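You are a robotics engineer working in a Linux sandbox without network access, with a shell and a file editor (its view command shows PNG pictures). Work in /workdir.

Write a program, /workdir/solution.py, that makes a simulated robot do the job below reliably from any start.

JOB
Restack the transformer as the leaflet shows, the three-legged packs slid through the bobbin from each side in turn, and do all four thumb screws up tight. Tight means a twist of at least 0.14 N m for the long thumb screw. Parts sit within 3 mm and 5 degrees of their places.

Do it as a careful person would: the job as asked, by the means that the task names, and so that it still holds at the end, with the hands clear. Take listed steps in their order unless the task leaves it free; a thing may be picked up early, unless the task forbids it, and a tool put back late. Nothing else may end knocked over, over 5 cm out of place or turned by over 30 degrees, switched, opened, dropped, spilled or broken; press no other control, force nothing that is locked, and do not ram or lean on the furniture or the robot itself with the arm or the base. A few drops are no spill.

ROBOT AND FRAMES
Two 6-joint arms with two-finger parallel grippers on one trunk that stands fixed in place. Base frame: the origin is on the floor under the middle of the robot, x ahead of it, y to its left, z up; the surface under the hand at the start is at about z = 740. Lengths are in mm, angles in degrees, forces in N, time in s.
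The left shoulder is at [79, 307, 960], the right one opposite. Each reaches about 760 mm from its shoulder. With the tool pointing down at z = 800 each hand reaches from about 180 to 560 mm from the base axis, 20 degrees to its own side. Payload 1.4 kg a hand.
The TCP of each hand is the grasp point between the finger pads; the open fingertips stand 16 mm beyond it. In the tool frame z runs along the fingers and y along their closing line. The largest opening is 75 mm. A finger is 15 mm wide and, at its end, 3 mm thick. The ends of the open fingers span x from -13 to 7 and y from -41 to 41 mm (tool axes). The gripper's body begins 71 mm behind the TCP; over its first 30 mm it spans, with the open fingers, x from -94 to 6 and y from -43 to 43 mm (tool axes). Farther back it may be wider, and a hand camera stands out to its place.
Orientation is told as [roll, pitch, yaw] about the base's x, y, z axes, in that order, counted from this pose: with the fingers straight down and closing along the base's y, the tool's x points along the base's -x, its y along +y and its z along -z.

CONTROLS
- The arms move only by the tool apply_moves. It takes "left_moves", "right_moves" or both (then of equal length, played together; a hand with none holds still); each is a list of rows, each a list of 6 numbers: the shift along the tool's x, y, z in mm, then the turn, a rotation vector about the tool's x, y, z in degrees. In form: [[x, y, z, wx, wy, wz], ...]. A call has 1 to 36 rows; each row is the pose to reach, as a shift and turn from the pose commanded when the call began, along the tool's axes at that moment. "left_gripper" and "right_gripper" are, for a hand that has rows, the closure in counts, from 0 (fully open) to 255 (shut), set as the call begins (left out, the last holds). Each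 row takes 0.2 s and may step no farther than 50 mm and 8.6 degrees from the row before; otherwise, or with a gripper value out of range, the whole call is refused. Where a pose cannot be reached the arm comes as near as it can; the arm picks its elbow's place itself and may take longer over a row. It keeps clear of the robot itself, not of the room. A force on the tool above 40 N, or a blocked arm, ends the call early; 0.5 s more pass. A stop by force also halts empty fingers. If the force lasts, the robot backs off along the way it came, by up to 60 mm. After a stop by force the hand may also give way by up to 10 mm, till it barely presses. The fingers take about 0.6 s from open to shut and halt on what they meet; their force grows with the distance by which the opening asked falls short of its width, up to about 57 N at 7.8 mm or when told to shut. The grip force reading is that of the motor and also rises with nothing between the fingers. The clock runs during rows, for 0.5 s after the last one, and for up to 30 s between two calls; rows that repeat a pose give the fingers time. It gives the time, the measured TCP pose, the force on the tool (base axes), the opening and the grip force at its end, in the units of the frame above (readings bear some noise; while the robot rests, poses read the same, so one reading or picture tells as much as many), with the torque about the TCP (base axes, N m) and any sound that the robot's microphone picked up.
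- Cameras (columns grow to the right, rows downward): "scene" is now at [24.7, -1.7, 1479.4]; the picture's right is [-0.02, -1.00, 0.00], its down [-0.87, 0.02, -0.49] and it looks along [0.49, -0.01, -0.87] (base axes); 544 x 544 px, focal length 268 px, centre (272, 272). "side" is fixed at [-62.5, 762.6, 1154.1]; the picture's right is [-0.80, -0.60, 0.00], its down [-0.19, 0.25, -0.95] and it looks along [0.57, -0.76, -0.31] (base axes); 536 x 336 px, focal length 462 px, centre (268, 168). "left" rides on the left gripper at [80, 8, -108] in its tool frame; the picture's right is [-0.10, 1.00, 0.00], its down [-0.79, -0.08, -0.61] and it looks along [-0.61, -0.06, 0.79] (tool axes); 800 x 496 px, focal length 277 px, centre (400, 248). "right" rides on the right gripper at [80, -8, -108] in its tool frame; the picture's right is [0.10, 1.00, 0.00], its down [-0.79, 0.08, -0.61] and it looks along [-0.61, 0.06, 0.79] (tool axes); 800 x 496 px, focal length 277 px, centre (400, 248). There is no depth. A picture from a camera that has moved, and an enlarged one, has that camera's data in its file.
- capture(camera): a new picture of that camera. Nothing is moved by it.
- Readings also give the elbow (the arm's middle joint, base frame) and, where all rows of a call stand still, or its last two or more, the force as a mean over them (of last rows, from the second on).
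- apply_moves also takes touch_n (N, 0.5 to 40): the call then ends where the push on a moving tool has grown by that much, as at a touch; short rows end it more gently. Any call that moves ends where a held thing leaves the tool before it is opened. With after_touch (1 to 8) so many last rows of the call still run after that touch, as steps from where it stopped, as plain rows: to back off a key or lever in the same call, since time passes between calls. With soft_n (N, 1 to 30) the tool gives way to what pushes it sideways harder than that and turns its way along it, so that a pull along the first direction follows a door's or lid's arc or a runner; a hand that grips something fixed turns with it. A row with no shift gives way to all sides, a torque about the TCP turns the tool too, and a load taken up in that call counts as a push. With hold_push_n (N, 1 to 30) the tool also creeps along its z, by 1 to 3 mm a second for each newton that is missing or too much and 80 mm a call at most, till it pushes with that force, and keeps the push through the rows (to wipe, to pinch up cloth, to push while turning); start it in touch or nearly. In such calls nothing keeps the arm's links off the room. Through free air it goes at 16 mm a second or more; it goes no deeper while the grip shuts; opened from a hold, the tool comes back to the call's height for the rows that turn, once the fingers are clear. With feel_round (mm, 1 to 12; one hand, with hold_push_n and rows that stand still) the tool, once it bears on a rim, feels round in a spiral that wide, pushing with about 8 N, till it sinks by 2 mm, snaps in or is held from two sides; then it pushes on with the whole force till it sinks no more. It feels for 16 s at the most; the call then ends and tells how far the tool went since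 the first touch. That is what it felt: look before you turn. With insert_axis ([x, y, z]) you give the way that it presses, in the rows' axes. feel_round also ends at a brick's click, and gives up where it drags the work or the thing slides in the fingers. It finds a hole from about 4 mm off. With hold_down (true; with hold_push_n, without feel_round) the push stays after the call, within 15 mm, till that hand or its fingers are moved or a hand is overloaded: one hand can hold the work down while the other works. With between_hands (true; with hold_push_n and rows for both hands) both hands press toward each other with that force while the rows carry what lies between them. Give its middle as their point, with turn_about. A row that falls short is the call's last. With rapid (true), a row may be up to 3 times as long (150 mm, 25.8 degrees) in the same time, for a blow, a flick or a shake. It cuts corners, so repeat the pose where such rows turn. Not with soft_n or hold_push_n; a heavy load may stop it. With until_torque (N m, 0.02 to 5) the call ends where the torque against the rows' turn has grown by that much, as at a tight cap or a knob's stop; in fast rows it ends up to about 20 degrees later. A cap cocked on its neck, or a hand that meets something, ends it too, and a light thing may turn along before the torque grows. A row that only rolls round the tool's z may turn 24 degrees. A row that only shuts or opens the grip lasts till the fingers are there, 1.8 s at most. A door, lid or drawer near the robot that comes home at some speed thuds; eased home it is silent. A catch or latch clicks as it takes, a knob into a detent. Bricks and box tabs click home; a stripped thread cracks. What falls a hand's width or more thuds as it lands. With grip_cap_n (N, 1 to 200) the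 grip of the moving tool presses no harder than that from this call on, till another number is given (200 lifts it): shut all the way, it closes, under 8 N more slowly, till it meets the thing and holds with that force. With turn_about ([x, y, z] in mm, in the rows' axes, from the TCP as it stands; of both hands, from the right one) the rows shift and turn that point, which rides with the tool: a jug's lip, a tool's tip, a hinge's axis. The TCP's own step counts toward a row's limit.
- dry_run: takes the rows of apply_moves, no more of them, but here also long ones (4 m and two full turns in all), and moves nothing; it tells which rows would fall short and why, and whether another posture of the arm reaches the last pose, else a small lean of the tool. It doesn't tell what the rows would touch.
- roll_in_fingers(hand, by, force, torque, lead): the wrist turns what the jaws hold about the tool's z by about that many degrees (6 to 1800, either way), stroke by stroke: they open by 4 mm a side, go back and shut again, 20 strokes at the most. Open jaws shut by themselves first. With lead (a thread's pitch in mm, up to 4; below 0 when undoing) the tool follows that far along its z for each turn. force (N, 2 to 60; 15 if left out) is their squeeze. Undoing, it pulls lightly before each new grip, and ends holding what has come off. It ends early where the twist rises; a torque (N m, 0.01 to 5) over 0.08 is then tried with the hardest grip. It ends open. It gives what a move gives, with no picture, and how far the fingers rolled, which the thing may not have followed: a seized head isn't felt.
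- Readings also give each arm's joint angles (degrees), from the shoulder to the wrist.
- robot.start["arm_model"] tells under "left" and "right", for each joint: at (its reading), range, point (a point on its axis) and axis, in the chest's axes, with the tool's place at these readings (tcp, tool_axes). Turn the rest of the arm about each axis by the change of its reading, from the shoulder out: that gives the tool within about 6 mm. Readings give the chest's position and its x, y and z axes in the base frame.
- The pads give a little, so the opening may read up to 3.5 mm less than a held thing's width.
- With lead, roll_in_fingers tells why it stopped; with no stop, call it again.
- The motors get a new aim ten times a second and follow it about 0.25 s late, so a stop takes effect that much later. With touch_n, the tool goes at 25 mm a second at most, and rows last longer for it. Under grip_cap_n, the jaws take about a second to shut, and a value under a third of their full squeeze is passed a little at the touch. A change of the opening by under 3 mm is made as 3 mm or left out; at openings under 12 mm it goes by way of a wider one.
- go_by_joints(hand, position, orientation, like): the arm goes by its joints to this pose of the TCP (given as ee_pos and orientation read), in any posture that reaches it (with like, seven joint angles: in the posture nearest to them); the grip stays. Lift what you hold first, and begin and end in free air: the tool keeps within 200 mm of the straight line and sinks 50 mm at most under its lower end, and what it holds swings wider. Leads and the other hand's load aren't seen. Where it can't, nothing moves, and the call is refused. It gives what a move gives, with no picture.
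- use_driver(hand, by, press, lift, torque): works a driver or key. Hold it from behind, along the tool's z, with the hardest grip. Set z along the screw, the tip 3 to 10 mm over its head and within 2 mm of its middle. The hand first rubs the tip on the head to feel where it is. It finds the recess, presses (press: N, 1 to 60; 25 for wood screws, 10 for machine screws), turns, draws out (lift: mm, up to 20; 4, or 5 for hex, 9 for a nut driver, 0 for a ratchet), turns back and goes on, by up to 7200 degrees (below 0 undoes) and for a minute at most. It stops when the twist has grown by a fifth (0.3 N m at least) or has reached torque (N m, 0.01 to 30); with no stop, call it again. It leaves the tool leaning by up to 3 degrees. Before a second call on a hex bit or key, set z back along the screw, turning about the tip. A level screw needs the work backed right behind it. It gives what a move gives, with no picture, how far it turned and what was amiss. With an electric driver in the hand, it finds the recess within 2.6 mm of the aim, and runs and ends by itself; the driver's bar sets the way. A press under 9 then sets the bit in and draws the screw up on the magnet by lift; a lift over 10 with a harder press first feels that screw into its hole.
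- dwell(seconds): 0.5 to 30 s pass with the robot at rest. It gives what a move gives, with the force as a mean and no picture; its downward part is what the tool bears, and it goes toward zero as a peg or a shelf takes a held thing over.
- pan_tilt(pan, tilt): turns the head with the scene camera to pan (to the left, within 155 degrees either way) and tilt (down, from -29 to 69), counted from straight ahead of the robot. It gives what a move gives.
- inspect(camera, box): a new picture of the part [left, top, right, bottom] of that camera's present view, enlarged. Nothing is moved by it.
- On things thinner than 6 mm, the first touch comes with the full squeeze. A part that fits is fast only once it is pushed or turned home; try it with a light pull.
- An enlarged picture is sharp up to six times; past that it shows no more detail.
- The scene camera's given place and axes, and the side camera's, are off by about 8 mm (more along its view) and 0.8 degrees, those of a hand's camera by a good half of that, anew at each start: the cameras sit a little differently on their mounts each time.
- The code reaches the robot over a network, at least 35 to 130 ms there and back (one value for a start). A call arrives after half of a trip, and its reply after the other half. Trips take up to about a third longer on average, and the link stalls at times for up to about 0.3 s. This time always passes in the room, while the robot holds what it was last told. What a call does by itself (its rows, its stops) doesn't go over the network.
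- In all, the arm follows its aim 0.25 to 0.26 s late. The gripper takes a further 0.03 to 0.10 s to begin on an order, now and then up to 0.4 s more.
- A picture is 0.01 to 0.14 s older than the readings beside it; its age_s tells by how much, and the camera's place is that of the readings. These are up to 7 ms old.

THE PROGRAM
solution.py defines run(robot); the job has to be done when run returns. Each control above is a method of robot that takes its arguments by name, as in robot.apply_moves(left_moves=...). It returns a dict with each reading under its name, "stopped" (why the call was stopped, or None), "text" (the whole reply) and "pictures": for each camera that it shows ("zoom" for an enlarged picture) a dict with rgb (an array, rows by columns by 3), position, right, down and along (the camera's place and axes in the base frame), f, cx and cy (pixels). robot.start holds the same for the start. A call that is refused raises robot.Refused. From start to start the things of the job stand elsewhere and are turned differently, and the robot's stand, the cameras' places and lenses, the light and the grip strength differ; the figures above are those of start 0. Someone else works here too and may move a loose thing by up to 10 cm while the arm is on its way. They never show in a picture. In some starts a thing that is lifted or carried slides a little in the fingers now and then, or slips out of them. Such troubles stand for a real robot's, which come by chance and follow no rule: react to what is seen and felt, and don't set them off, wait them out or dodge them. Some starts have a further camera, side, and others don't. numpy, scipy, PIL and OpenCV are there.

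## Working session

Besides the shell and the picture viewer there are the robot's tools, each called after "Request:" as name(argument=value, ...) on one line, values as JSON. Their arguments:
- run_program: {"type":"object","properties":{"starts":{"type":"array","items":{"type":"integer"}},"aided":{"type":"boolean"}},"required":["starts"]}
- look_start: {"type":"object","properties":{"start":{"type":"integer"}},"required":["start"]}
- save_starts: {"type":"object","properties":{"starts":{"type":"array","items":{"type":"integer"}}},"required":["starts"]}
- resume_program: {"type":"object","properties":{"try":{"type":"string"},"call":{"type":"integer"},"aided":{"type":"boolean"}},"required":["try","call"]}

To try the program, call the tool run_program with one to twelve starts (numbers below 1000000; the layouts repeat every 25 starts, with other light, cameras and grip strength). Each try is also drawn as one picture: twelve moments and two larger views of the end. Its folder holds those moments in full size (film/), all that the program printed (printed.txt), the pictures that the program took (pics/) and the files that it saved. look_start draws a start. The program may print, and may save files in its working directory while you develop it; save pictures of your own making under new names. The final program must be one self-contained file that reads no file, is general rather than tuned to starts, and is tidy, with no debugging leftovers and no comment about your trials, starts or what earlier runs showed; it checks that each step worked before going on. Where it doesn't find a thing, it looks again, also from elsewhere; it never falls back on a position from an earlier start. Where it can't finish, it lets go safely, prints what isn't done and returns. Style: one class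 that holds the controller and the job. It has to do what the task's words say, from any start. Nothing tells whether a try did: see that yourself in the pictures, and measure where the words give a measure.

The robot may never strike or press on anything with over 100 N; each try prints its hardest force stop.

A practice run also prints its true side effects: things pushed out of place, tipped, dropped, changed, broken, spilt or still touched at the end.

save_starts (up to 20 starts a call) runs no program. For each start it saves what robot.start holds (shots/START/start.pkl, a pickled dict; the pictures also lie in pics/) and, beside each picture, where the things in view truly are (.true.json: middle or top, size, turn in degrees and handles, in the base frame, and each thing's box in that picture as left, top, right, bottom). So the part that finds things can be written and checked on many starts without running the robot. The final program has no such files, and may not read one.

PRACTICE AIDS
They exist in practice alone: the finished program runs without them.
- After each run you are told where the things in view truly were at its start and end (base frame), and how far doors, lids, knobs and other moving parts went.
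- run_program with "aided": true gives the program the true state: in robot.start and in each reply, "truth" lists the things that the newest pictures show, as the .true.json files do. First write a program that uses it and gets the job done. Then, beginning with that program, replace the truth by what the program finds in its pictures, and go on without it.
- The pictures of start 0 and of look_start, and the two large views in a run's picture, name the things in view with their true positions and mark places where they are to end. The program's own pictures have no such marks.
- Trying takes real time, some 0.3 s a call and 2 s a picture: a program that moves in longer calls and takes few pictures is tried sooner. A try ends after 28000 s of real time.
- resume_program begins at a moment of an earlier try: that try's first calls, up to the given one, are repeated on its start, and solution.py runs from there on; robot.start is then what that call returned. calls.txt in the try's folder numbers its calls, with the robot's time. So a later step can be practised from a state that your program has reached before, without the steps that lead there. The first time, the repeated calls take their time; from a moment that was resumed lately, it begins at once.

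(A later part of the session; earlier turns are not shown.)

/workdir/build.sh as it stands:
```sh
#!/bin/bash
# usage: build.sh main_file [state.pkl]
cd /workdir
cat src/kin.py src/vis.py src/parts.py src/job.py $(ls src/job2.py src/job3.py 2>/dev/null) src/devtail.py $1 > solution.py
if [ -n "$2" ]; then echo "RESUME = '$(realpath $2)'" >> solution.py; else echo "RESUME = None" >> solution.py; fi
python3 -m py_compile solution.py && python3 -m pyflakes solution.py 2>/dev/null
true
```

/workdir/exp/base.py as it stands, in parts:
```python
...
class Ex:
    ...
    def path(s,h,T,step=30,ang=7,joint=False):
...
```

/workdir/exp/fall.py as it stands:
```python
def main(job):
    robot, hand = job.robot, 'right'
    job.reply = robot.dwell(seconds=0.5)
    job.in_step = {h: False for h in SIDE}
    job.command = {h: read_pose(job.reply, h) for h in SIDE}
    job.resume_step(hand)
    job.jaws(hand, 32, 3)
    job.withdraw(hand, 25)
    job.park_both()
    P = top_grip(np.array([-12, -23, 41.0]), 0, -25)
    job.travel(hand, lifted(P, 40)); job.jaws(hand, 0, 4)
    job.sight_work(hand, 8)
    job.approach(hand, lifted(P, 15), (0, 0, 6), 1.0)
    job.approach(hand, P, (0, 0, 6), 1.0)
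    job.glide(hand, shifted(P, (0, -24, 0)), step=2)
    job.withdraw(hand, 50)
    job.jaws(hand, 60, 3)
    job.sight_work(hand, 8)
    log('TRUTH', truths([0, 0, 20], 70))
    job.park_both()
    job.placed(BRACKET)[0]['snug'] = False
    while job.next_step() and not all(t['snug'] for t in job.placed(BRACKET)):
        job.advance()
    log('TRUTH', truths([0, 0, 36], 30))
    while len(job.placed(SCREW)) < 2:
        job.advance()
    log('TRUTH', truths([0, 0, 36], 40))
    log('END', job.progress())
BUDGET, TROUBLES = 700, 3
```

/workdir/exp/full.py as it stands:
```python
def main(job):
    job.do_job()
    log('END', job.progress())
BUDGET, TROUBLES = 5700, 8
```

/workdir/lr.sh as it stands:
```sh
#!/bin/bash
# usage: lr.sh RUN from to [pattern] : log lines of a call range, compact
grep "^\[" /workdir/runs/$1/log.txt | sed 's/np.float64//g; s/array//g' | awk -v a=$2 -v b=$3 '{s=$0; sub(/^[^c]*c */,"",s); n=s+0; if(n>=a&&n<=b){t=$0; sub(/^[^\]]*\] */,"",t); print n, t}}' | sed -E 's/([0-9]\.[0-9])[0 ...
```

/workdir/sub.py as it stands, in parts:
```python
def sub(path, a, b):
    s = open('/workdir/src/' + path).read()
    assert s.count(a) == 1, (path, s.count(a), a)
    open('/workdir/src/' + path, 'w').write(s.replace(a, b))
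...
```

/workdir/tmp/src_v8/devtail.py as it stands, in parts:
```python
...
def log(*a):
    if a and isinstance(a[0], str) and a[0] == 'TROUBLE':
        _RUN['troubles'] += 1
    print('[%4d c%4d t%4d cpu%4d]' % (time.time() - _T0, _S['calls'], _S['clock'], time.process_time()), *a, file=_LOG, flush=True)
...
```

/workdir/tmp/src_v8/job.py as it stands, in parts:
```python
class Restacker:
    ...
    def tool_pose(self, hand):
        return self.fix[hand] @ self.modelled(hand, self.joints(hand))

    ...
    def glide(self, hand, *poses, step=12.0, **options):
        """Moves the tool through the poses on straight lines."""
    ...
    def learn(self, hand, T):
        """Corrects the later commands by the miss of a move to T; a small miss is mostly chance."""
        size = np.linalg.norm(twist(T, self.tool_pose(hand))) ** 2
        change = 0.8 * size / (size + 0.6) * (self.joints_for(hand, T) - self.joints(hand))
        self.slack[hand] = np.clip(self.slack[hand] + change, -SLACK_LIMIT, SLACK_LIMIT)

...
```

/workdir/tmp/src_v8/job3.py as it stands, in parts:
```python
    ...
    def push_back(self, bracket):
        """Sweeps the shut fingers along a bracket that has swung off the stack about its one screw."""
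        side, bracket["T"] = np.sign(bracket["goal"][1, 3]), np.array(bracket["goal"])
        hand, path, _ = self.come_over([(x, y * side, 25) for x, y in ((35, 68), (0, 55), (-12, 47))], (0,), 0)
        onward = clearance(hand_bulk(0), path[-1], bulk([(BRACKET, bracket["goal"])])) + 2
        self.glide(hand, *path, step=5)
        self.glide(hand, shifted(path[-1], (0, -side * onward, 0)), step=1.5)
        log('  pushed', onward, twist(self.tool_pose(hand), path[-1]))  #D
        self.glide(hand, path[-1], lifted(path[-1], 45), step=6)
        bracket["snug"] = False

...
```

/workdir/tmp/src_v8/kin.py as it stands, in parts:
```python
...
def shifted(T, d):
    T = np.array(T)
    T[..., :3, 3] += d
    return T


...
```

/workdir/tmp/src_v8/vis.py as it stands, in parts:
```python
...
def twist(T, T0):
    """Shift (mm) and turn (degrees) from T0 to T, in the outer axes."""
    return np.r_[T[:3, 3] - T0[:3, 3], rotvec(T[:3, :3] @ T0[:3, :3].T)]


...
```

```bash
cd /workdir; cat src/job2.py | tail -n +281; sed -n 263,311p src/job.py
```

```text
        if not trusted(fit):
            keep(self, view, 'nofoot')  #D
            raise RuntimeError("the foot doesn't show in the %s hand's picture" % hand)
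        self.anchor(hand, view, fit["T"])
        return view

    def sight_load(self, radius):
        """Measures where the held part is over the work; a screw is seen by the other hand, since its head hides it from above."""
        thing, hand = self.held, self.held["hand"]
        if thing["kind"] is SCREW:
            views = self.two_views(OTHER[hand])
            pivots = [self.tool_pose(hand) @ T for T in pivoted(thing["grip"], 18 if radius > 5 else 6)]
            T = self.fit_screw(thing, views, pivots, radius + 4)
            if T is None:
                raise RuntimeError("the screw doesn't show in the fingers")
            log('  grip', twist(inv(self.tool_pose(hand)) @ T, thing["grip"]))  #D
            thing["grip"] = inv(self.tool_pose(hand)) @ T
        else:
            views = [self.sight_work(hand, radius)]
            self.measure_grip(views[0])
        for view in views:  #D
            keep(self, view, 'work')  #D
        return views

    def measure_placed(self, thing, views, radius=2.0, least=0.35):
        """Measures where a part lies on its level in the stack; tells whether it shows there."""
        kind, T = thing["kind"], thing["T"]
        views = [crop(view, T[:3, 3], 80, self.known_solids(thing)) for view in views]
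        starts = [shifted(T, (x, y, 0)) for x, y in ((0, 0), (1.2, 0), (-1.2, 0), (0, 1.5), (0, -1.5))] + search(kind, [T], views[0], radius, True, 0.3)
        fits = [refine(kind, start, views, (radius, radius, 0.01, 0.01, 0.01, 1.5 * radius), T, (1, 0.6, 0.4, 0.3)) for start in starts]
        fit = max(fits, key=evidence)
        log('  placed', kind["name"], round(fit["match"], 2), fit["count"], twist(fit["T"], thing["goal"])[[0, 1, 5]])  #D
        if fit["match"] > least:
            thing["T"] = fit["T"]
        return fit["match"] > least

    def is_at(self, goal, tolerance):
        """Whether the held part rests within the tolerance of a pose."""
        thing = self.held
        miss = self.miss(thing["hand"], goal @ inv(thing["grip"]), move(thing["grip"], thing["kind"]["marks"]))
        log('  at', twist(self.pose_of(thing), goal), miss, truths(self.pose_of(thing)[:3, 3], 4))  #D
        return bool((miss < tolerance).all())

    def bring(self, goal, run_up, tolerance, tries=4):
        """Brings the held part to a pose by the readings."""
        thing = self.held
        return self.approach(thing["hand"], goal @ inv(thing["grip"]), run_up, tolerance, move(thing["grip"], thing["kind"]["marks"]), tries)

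    def steer(self, goal, run_up, tolerance, rounds=4):
        """Brings the held part to a pose, checked by pictures; tells whether it rests there."""
        for _ in range(rounds):
            self.bring(goal, run_up, tolerance)
            self.sight_load(3)
            if self.is_at(goal, tolerance):
                return True
        return False

    def carry(self, *goals, **options):
        self.glide(self.held["hand"], *[goal @ inv(self.held["grip"]) for goal in goals], **options)

    def side_step(self, outward):
        """A run-up from above and from one side, by which the play in the first joint of the holding arm is taken up."""
        across = turn("z", self.joints(self.held["hand"])[0])[:, 1]
        return 5 * np.copysign(1, across @ outward) * across + [0, 0, 3]

    def seat_bobbin(self, goal, entry):
        """Lowers the bobbin into the frame; from the frame's rim it is lifted and aimed anew."""
        for _ in range(6):
            self.steer(shifted(goal, entry), self.side_step((1, 0, 0)), (0.55, 0.55, 1.2), 3)
            self.carry(lifted(goal, 6), step=2.5)
            if self.pose_of(self.held)[2, 3] < goal[2, 3] + 8:
                self.carry(lifted(goal, 0.8), step=2.5)
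                self.sight_load(3)
                if self.is_at(goal, 2.5):
                    return
        raise RuntimeError("the bobbin doesn't go into the frame")

    def enter_bobbin(self, goal, outward):
        """Feeds the first millimetres of a three-legged pack into the bobbin, swaying till its legs pass the flange; the arm sinks as it sways."""
        sways, rise = ((32.4, 0), (31.7, 1.4), (31, -1.4), (30.3, 1.4), (29.6, -1.4), (29, 0), (28, 0)), 0.8
        for _ in range(5):
            self.steer(shifted(goal, 35 * outward), 5 * outward + [0, 0, 0.5], (0.9, 1.6, 0.75), 3)
            self.carry(*[shifted(goal, depth * outward + [x, 0, rise]) for depth, x in sways], step=1.5)
            self.sight_load(3)
            if self.is_at(shifted(goal, 28 * outward), (1.8, 2.2, 1.6)):
                return
            rise = np.clip(rise + 0.7 * (goal - self.pose_of(self.held))[2, 3], -0.8, 2.2)
        raise RuntimeError("a three-legged pack doesn't enter the bobbin")

    def slide_in(self, goal, outward):
        """Slides a three-legged pack through the bobbin, clear of the layer below, in short moves."""
        hand, level = self.held["hand"], lifted(goal, 2.5 if goal[2, 3] < STACK_Z - LAYER else 1.2)
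        self.enter_bobbin(level, outward)
        for depth in (20, 12, 4):
            station = shifted(level, depth * outward)
            self.carry(station, step=2.5)
            if not self.is_at(station, (2.5, 3.5, 3.2)):
                raise RuntimeError("a three-legged pack sticks in the bobbin")
            self.learn(hand, station @ inv(self.held["grip"]))
        self.sight_load(3)
        if not self.steer(lifted(goal, 0.9), 3.5 * outward, (0.7, 0.8, 1.0), 2) and not self.is_at(goal, (1.5, 2.5, 2.5)):
            raise RuntimeError("a three-legged pack doesn't go all the way in")

    def lay_on_stack(self, goal, outward):
        """Brings a straight pack or a bracket over its place and up to the bobbin's flange; sets it right if it is then seen askew."""
        thing, hand, near = self.held, self.held["hand"], shifted(goal, 0.6 * outward + [0, 0, 1.0])
        run_up, tolerance = 3 * outward + [0, 0, 2.5], (0.55, 1.0, 0.9)
        self.steer(near, run_up, tolerance, 3)
        for _ in range(5):
            if not self.is_at(near, (1.2, 2.0, 1.6)):
                raise RuntimeError("a %s doesn't come to its place" % thing["kind"]["name"])
            self.carry(shifted(goal, -1.2 * outward + [0, 0, 0.8]), step=0.7)
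            if not self.measure_placed(thing, self.leave(goal), 4):
                break
            if (np.abs(twist(thing["T"], goal)[[0, 1, 5]]) < (2.2 if thing["kind"] is BRACKET else 1.4, 2.2, 2.5)).all():
                return
            self.grasp(hand, thing, thing["T"] @ inv(thing["grip"]), thing["width"], thing["width"] + 8)
            if not self.held:
                break
            self.bring(near, run_up, tolerance)
            self.sight_work(hand, 3)
            self.bring(near, run_up, tolerance)
        thing["placed"] = False
        raise RuntimeError("a %s doesn't lie in its place" % thing["kind"]["name"])

    def let_go(self):
        thing = self.held
        thing["T"] = self.pose_of(thing)
        self.held, self.retreat = None, None
        self.jaws(thing["hand"], thing["width"] + thing["kind"]["release"], 3)
        self.withdraw(thing["hand"], 25)

    def leave(self, goal):
        """Lets the part go in its place; gives a view of it from above that."""
        thing = self.held
        self.let_go()
        T = pose(turn("z", rotvec(thing["T"] @ inv(goal))[2]) @ goal[:3, :3], (*thing["T"][:2, 3], goal[2, 3]))
        thing.update(placed=True, goal=goal, T=T, flush=False, snug=False, doubted=False)
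        view = self.sight_work(thing["hand"], 4)
        keep(self, view, 'left')  #D
        log('  TRUTH', truths(goal[:3, 3], 16))  #D
        return [view]

    def place(self, step, goal):
        """Puts the held part in its place."""
        thing, hand, outward = self.held, self.held["hand"], step["outward"]
        entry = shifted(goal, step["entry"])
        self.travel(hand, shifted(entry, 5 * outward + [0, 0, 18]) @ inv(thing["grip"]), 12)
        self.sight_load(8)
        self.steer(shifted(entry, 3 * outward + [0, 0, 3]), 4 * outward + [0, 0, 3], 2.0, 1)
        self.retreat = shifted(entry, 4 * outward) @ inv(thing["grip"])
        if thing["kind"] is BOBBIN:
            self.seat_bobbin(goal, step["entry"])
            self.measure_placed(thing, self.leave(goal))
        elif thing["kind"] is E_PACK:
            self.slide_in(goal, outward)
            self.measure_placed(thing, self.leave(goal))
        else:
            self.lay_on_stack(goal, outward)

    def lay_down(self, aside):
        """Lays the held part on the board, at one of the move's poses."""
        thing, hand, goal = self.held, self.held["hand"], self.goal_for(aside)
        if goal is None:
            raise RuntimeError("there is no place to lay a %s down" % thing["kind"]["name"])
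        self.travel(hand, lifted(goal, 22) @ inv(thing["grip"]), 12)
        view = self.picture(hand, np.vstack([FOOT["points"], move(self.pose_of(thing), thing["kind"]["points"])]), 10)
        fit = self.fit_foot(view, 8)
        if fit["match"] > 0.5:
            self.anchor(hand, view, fit["T"])
        self.measure_grip(view)
        self.bring(lifted(goal, 8), (0, 0, 6), 1.5, 2)
        self.carry(lifted(goal, 0.5), step=2.5)
        self.let_go()
        if thing["kind"]["long_axis"] == 0 and max((goal @ twin)[2, 2] for twin in thing["kind"]["twins"]) > 0.7:
            thing["T"] = laid_down(thing["kind"], turn("z", bearing(goal[:3, 0])), thing["T"][:2, 3], self.board)

    def back_off(self):
        """Finds out whether the part is still held, and takes the hands back from the work."""
        thing = self.held
        if thing:
            hand = thing["hand"]
            self.resume_step(hand)
            self.jaws(hand, 0, 2)
            if not self.has_width(hand, thing["width"]):
                self.things, self.held = [t for t in self.things if t is not thing], None
                self.jaws(hand, thing["width"] + 8, 3)
            elif self.retreat is not None:
                self.glide_near(hand, self.retreat, 3)
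        self.retreat = None
        for hand in SIDE:
            if self.tool_pose(hand)[2, 3] < 110:
                if not self.holds(hand) and self.reply[hand + "_grip_force"] > 3:
                    self.resume_step(hand)
                    self.jaws(hand, self.opening(hand) + 14, 3)
                self.withdraw(hand, 25)

    def put_away(self):
        """Lays what is held on the board."""
        thing = self.held
        if thing:
            with suppress(RuntimeError):
                self.park(OTHER[thing["hand"]])
            thing["match"] = 0.0
            self.measure_grip(self.picture(thing["hand"], move(self.pose_of(thing), thing["kind"]["points"]), 15))
            aside = self.step_aside(thing, thing["kind"]["rests"])
            if self.goal_for(aside) is None:
                upright = tool(0, -15) @ thing["grip"]
                aside = self.step_aside(thing, [upright[:3, :3], turn("z", 180) @ upright[:3, :3]])
            self.lay_down(aside)

    def set_down(self):
        """Lowers what is held till it touches something, and lets it go there."""
        thing = self.held
        if thing:
            points = move(self.pose_of(thing), thing["kind"]["points"])
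            self.resume_step(thing["hand"])
            with suppress(RuntimeError):
                self.carry(lifted(self.pose_of(thing), (floor_height(points, self.board) - points[:, 2]).max()), step=4, touch_n=15)
            self.let_go()

    def recover(self):
        self.back_off()
        self.put_away()
        if self.rails:
            self.survey()

    def do_step(self, step):
        """Takes a part of the step's kind and puts it in its place, or first lays it where it is easier to take."""
        thing, move_, plan = self.choose(step)
        log('STEP' if move_ is step else 'ASIDE', step["kind"]["name"], plan["hand"], round(plan["cost"], 1), twist(thing["T"], ORIGIN), self.joints_for(plan["hand"], plan["pick"]).round(), self.joints_for(plan["hand"], plan["goal"] @ inv(thing["T"]) @ plan["pick"]).round())  #D
        plan = self.pick(thing, move_, plan)
        if plan is None:
            thing["failures"] = thing.get("failures", 0) + 1
        elif move_ is not step:
            self.lay_down(move_)
        elif step["kind"] is SCREW:
            self.put_screw(self.goal_for(step, plan["goal"]))
        else:
            self.place(step, self.goal_for(step, plan["goal"]))
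                break
        if best[0] < -0.7 * margin:
            raise RuntimeError("no free way for the %s hand" % hand)
        return best[1]

    def travel(self, hand, T, margin=15.0):
        self.resume_step(hand)
        if np.linalg.norm(twist(T, self.tool_pose(hand))) > 90:
            self.fix[hand] = ORIGIN
        self.swing(hand, *self.route(hand, self.joints_for(hand, T), margin))

    def park(self, hand):
        rest = inv(self.foot_pose()) @ tool(20 * SIDE[hand], 0, 0, [250, 520 * SIDE[hand], 1000])
        if np.linalg.norm(twist(rest, self.tool_pose(hand))) > 40:
            self.travel(hand, rest, 25)

    def park_both(self):
        """Parks the hands; one that has no free way goes after the other."""
        with suppress(RuntimeError):
            self.park("left")
        self.park("right")
        self.park("left")

    # ------------------------------------------------------------ looking
    def cover(self, camera):
        """The solids of the hands that may stand in a camera's way."""
        return [s for hand in SIDE for model, T in self.hand_items(hand)[:1]
                for s in moved_solids(T, model["solids"][:9] if hand == camera else model["solids"])]

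    def eye(self, camera):
        return self.scene_pose if camera == "scene" else self.tool_pose(camera) @ self.mount(camera)

    def picture(self, camera, points, margin=8.0):
        """A view of the camera, enlarged to hold the points and margin mm round them."""
        lens = dict(self.lenses[camera], T=self.eye(camera))
        full = np.array(lens["rgb"].shape[1::-1])
        uv, depth = project(lens, points)
        pad = margin * lens["f"] / max(depth.mean(), 50)
        low, high = np.clip(uv.min(0) - pad, 0, full), np.clip(uv.max(0) + pad, 0, full)
        size = full * np.clip(((high - low) / full).max(), 1 / 6, 1)
        corner = np.clip((low + high - size) / 2, 0, full - size)
        reply = self.robot.inspect(camera=camera, box=[int(v) for v in np.r_[corner, corner + size]])
        return make_view(reply["pictures"]["zoom"], lens["T"], self.cover(camera))

    def overview(self):
        """Enlarged tiles of the scene camera over the whole board, joined into one view."""
        uv = project(dict(self.lenses["scene"], T=self.scene_pose), move(self.board, [(x, y, BOARD_Z) for x in (TABLE_EDGE_X, LEAFLET_X + 55) for y in (-490, 490)]))[0]
        low, high = np.clip(uv.min(0), 0, 544), np.clip(uv.max(0), 0, 544)
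        counts = np.ceil((high - low) / 105).astype(int)
```

```bash
cd /workdir; python3 - <<'E'
from sub import *
sub('job3.py','''        self.glide(hand, shifted(path[-1], (0, -side * onward, 0)), step=1.5)
        log('  pushed', onward, twist(self.tool_pose(hand), path[-1]))  #D
''','''        end = shifted(path[-1], (0, -side * onward, 0))
        for _ in range(4):
            self.glide(hand, end, step=1.5)
            short = side * (self.tool_pose(hand) - end)[1, 3]
            log('  pushed', onward, twist(self.tool_pose(hand), path[-1]), self.reply[hand + "_wrist_force"])  #D
            if short < 2:
                break
            self.learn(hand, end)
''')
E
grep -n "SLACK_LIMIT\|^LAG\|BACKLASH" src/kin.py src/parts.py src/vis.py
sed -i 's/while len(job.placed(SCREW)) < 2:/while len(job.placed(SCREW)) < 4:/; s/BUDGET, TROUBLES = 700, 3/BUDGET, TROUBLES = 1100, 3/' exp/fall.py
./build.sh exp/fall.py runs/035_start12/state_0415_p15.pkl
```

```text
src/kin.py:143:BACKLASH, LAG = 0.17, np.array([0.25, 0.27, 0.15, 0.44, 0.55, 0.53])
src/kin.py:144:SLACK_LIMIT = np.array([0.5, 0.8, 1.4, 1.4, 1.2, 1.2])
```

Request:
resume_program(try="035_start12", call=411, aided=true)

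```text
start 12: the program ran to its end; ended at 999 s after 197 calls; force stops 0; side effects: none; picture: runs/040_start12/film.png
truly, at the start (base frame, mm): wound bobbin middle [282.0, 132.0, 779.0], turned -5.0 degrees; straight core pack middle [315.0, 285.0, 763.0], turned -90.0 degrees; three-legged core pack middle [315.0, -135.0, 763.0], turned -90.0 degrees; straight core pack middle [315.0, -225.0, 763.0], turned -90.0 degrees; three-legged core pack middle [315.0, 195.0, 763.0], turned 90.0 degrees; straight core pack middle [420.0, 285.0, 763.0], turned -90.0 degrees; three-legged core pack middle [420.0, -135.0, 763.0], turned -90.0 degrees; straight core pack middle [420.0, -225.0, 763.0], turned -90.0 degrees; three-legged core pack middle [420.0, 195.0, 763.0], turned 90.0 degrees; clamp bracket middle [540.0, -345.0, 759.0], turned -72.0 degrees; clamp bracket middle [368.0, 322.0, 759.0], turned -89.0 degrees; long thumb screw middle [327.0, -194.0, 758.0], turned -150.0 degrees; long thumb screw middle [480.0, -278.0, 758.0], turned 58.0 degrees; long thumb screw middle [549.0, -288.0, 755.0], turned 16.0 degrees; long thumb screw middle [590.0, 2.0, 746.0], turned -24.0 degrees; transformer parts board middle [400.0, 30.0, 766.0], turned -90.0 degrees
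truly, at the end (base frame, mm): wound bobbin middle [410.0, 30.0, 791.0], turned 90.0 degrees; straight core pack middle [410.0, 52.0, 794.0], turned 90.0 degrees; three-legged core pack middle [410.0, 25.0, 794.0], turned -90.0 degrees; straight core pack middle [410.0, 8.0, 802.0], turned 90.0 degrees; three-legged core pack middle [410.0, 36.0, 802.0], turned 90.0 degrees; straight core pack middle [410.0, 52.0, 778.0], turned -90.0 degrees; three-legged core pack middle [410.0, 25.0, 778.0], turned -90.0 degrees; straight core pack middle [410.0, 8.0, 786.0], turned -90.0 degrees; three-legged core pack middle [410.0, 36.0, 786.0], turned 90.0 degrees; clamp bracket middle [410.0, 6.0, 813.0], turned -90.0 degrees; clamp bracket middle [410.0, 54.0, 813.0], turned 90.0 degrees; long thumb screw middle [437.0, 52.0, 806.0], turned -104.0 degrees; long thumb screw middle [437.0, 8.0, 806.0], turned -137.0 degrees; long thumb screw middle [382.0, 52.0, 806.0], turned 120.0 degrees; long thumb screw middle [382.0, 8.0, 806.0], turned -180.0 degrees; transformer foot middle [410.0, 30.0, 763.0], turned -90.0 degrees
```

```bash
cd /workdir; W=170 ./lr.sh 040_start12 415 700 "pushed|squeezed|STEP|lower|centred|TROUB|END" | cut -c1-150 | head -70
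```

```text
452 pushed 9.7 [1.9 4.6 1.7 -1.7 -0.7 0.3] [-0.8, -4.3, 2.3]
453 pushed 9.7 [0.7 5.2 -0.8 -1.0 -0.1 -0.0] [-0.4, -3.2, 4.3]
454 pushed 9.7 [0.2 8.3 1.7 -0.7 -0.3 0.0] [3.4, -2.7, 2.8]
468 squeezed 61.7 8.4 ['woun 0 0 17 y90 t0', 'thre 0 -5 20 y-90 t0', 'stra -1 -21 28 y90 t0', 'thre 0 7 28 y89 t0', 'thre 0 6 12 y90 t0', 'clam 0 -23 
471 STEP thumb screw right 3.4 [-60.8 -239.6 -11.5 23.7 78.9 -28.1] [6. 39. 107. 44. 79. 39.] [28. 37. 107. -14. 34. -36.]
494 lower 0 -12 16.3 14.1 [27.9 22.4 30.0] [27.8 22.2]
495 lower 0 -12 14.1 11.8 [28.3 22.3 27.7] [27.7 22.1]
496 lower 0 -12 11.8 9.3 [28.3 21.9 25.2] [28.0 21.8]
497 lower 0 -12 9.3 6.2 [27.4 22.0 22.2] [27.3 21.9]
498 lower 0 -12 6.2 2.8 [27.8 21.8 18.8] [27.6 21.7]
499 lower 0 -12 2.8 -1.2 [27.8 22.2 14.8 ] [27.7 22.1]
500 lower 0 -12 -1.2 -4.9 [27.8 22.2 11.0] [27.7 22.2 ]
501 lower 0 -12 -4.9 -9.1 [27.3 21.9 6.8] [27.2 21.8]
502 lower 0 -12 -9.1 -13.1 [27.3 21.9 2.9] [27.2 21.8]
519 squeezed 61.6 10.7 ['woun 0 0 17 y90 t0', 'thre 0 -5 20 y-90 t0', 'stra -1 -21 28 y90 t0', 'thre 0 6 28 y89 t0', 'thre 0 6 12 y90 t0', 'clam 0 -23
538 STEP thumb screw left 2.7 [-110.6 27.7 -13.1 -33.5 81.1 60.5] [-31. 31. 121. 27. 104. -91.] [-26. 16. 152. -53. 121. 14.]
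571 lower 0 0 16.1 11.7 [-28.5 21.5 27.6] [-28.4 21.8 ]
572 lower 0 0 11.7 7.6 [-28.0 21.9 23.6] [-28. 22.1]
573 lower 0 0 7.6 4.2 [-27.8 21.7 20.1] [-27.9 21.8]
574 lower 0 0 4.2 -0.3 [-28.1 22.3 15.7] [-27.9 22.1]
578 STEP thumb screw right 6.6 [170.1 -52.9 -24.4 79.0 52.6 -89.8] [30. 72. 43. 42. 88. -41.] [20. 58. 79. 60. 25. 70.]
604 lower 0 0 16.0 12.8 [-29.7 -22.8 28.8] [-29.5 -22.8]
605 lower 0 0 12.8 8.1 [-28.2 -22.3 24.0] [-28.3 -22.3]
606 lower 0 0 8.1 4.4 [-28.2 -22.2 20.4] [-28.1 -22.3]
607 lower 0 0 4.4 -0.1 [-29.2 -21.4 15.8] [-29.4 -21.5]
608 centred [-27.6 -22.2 15.6] [-27.4 -22.2]
612 END 19
```

```bash
cd /workdir; cat > solution.py <<'E'
import time
def run(robot):
    print("begin", time.time())
    for _ in range(12):
        robot.capture(camera="scene")
    print("end", time.time())
E
```

```text
(no output)
```

Request:
run_program(starts=[0], aided=true)

```text
start 0: the program ran to its end; ended at 1 s after 12 calls; force stops 0; side effects: none; picture: runs/041_start0/film.png
truly, at the start (base frame, mm): wound bobbin middle [403.0, 68.0, 779.0], turned -15.0 degrees; straight core pack middle [415.0, 285.0, 763.0], turned -90.0 degrees; three-legged core pack middle [415.0, -135.0, 763.0], turned -90.0 degrees; straight core pack middle [415.0, -225.0, 763.0], turned -90.0 degrees; three-legged core pack middle [415.0, 195.0, 763.0], turned 90.0 degrees; straight core pack middle [520.0, 285.0, 763.0], turned -90.0 degrees; three-legged core pack middle [520.0, -135.0, 763.0], turned -90.0 degrees; straight core pack middle [520.0, -225.0, 763.0], turned -90.0 degrees; three-legged core pack middle [520.0, 195.0, 763.0], turned 90.0 degrees; clamp bracket middle [506.0, -349.0, 759.0], turned -158.0 degrees; clamp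 bracket middle [526.0, 440.0, 754.0], turned 172.0 degrees; long thumb screw middle [669.0, -81.0, 753.0], turned 0.0 degrees; long thumb screw middle [645.0, -159.0, 758.0], turned -40.0 degrees; long thumb screw middle [659.0, -13.0, 754.0], turned -26.0 degrees; long thumb screw middle [588.0, -223.0, 758.0], turned -163.0 degrees; transformer parts board middle [500.0, 30.0, 766.0], turned -90.0 degrees
truly, at the end (base frame, mm): wound bobbin middle [403.0, 68.0, 779.0], turned -15.0 degrees; straight core pack middle [415.0, 285.0, 763.0], turned -90.0 degrees; three-legged core pack middle [415.0, -135.0, 763.0], turned -90.0 degrees; straight core pack middle [415.0, -225.0, 763.0], turned -90.0 degrees; three-legged core pack middle [415.0, 195.0, 763.0], turned 90.0 degrees; straight core pack middle [520.0, 285.0, 763.0], turned -90.0 degrees; three-legged core pack middle [520.0, -135.0, 763.0], turned -90.0 degrees; straight core pack middle [520.0, -225.0, 763.0], turned -90.0 degrees; three-legged core pack middle [520.0, 195.0, 763.0], turned 90.0 degrees; clamp bracket middle [506.0, -349.0, 759.0], turned -158.0 degrees; clamp bracket middle [526.0, 440.0, 754.0], turned 172.0 degrees; long thumb screw middle [669.0, -81.0, 753.0], turned 0.0 degrees; long thumb screw middle [645.0, -159.0, 758.0], turned -40.0 degrees; long thumb screw middle [659.0, -13.0, 754.0], turned -26.0 degrees; long thumb screw middle [588.0, -223.0, 758.0], turned -163.0 degrees; transformer parts board middle [500.0, 30.0, 766.0], turned -90.0 degrees
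begin 1798402522.162682
end 1798402530.9434566
```

Request:
run_program(starts=[1], aided=true)

```text
start 1: the program ran to its end; ended at 1 s after 12 calls; force stops 0; side effects: none; picture: runs/042_start1/film.png
truly, at the start (base frame, mm): wound bobbin middle [261.0, 6.0, 779.0], turned 18.0 degrees; straight core pack middle [315.0, 185.0, 763.0], turned -90.0 degrees; three-legged core pack middle [315.0, -235.0, 763.0], turned -90.0 degrees; straight core pack middle [315.0, -325.0, 763.0], turned -90.0 degrees; three-legged core pack middle [315.0, 96.0, 763.0], turned 90.0 degrees; straight core pack middle [420.0, 185.0, 763.0], turned -90.0 degrees; three-legged core pack middle [420.0, -235.0, 763.0], turned -90.0 degrees; straight core pack middle [420.0, -325.0, 763.0], turned -90.0 degrees; three-legged core pack middle [420.0, 96.0, 763.0], turned 90.0 degrees; clamp bracket middle [252.0, -395.0, 759.0], turned -18.0 degrees; clamp bracket middle [435.0, 294.0, 759.0], turned 74.0 degrees; long thumb screw middle [429.0, -290.0, 758.0], turned -109.0 degrees; long thumb screw middle [595.0, -59.0, 746.0], turned 42.0 degrees; long thumb screw middle [312.0, -383.0, 758.0], turned -119.0 degrees; long thumb screw middle [496.0, -344.0, 758.0], turned -141.0 degrees; transformer foot middle [410.0, -70.0, 763.0], turned -90.0 degrees
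truly, at the end (base frame, mm): wound bobbin middle [261.0, 6.0, 779.0], turned 18.0 degrees; straight core pack middle [315.0, 185.0, 763.0], turned -90.0 degrees; three-legged core pack middle [315.0, -235.0, 763.0], turned -90.0 degrees; straight core pack middle [315.0, -325.0, 763.0], turned -90.0 degrees; three-legged core pack middle [315.0, 96.0, 763.0], turned 90.0 degrees; straight core pack middle [420.0, 185.0, 763.0], turned -90.0 degrees; three-legged core pack middle [420.0, -235.0, 763.0], turned -90.0 degrees; straight core pack middle [420.0, -325.0, 763.0], turned -90.0 degrees; three-legged core pack middle [420.0, 96.0, 763.0], turned 90.0 degrees; clamp bracket middle [252.0, -395.0, 759.0], turned -18.0 degrees; clamp bracket middle [435.0, 294.0, 759.0], turned 74.0 degrees; long thumb screw middle [429.0, -290.0, 758.0], turned -109.0 degrees; long thumb screw middle [595.0, -59.0, 746.0], turned 42.0 degrees; long thumb screw middle [312.0, -383.0, 758.0], turned -119.0 degrees; long thumb screw middle [496.0, -344.0, 758.0], turned -141.0 degrees; transformer foot middle [410.0, -70.0, 763.0], turned -90.0 degrees
begin 1798402575.5298424
end 1798402584.558513
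```

```bash
cd /workdir; cat runs/041*/printed.txt runs/042*/printed.txt; ./build.sh exp/full.py; tail -3 solution.py
```

```text
begin 1798402522.162682
end 1798402530.9434566
begin 1798402575.5298424
end 1798402584.558513
    log('END', job.progress())
BUDGET, TROUBLES = 5700, 8
RESUME = None
```

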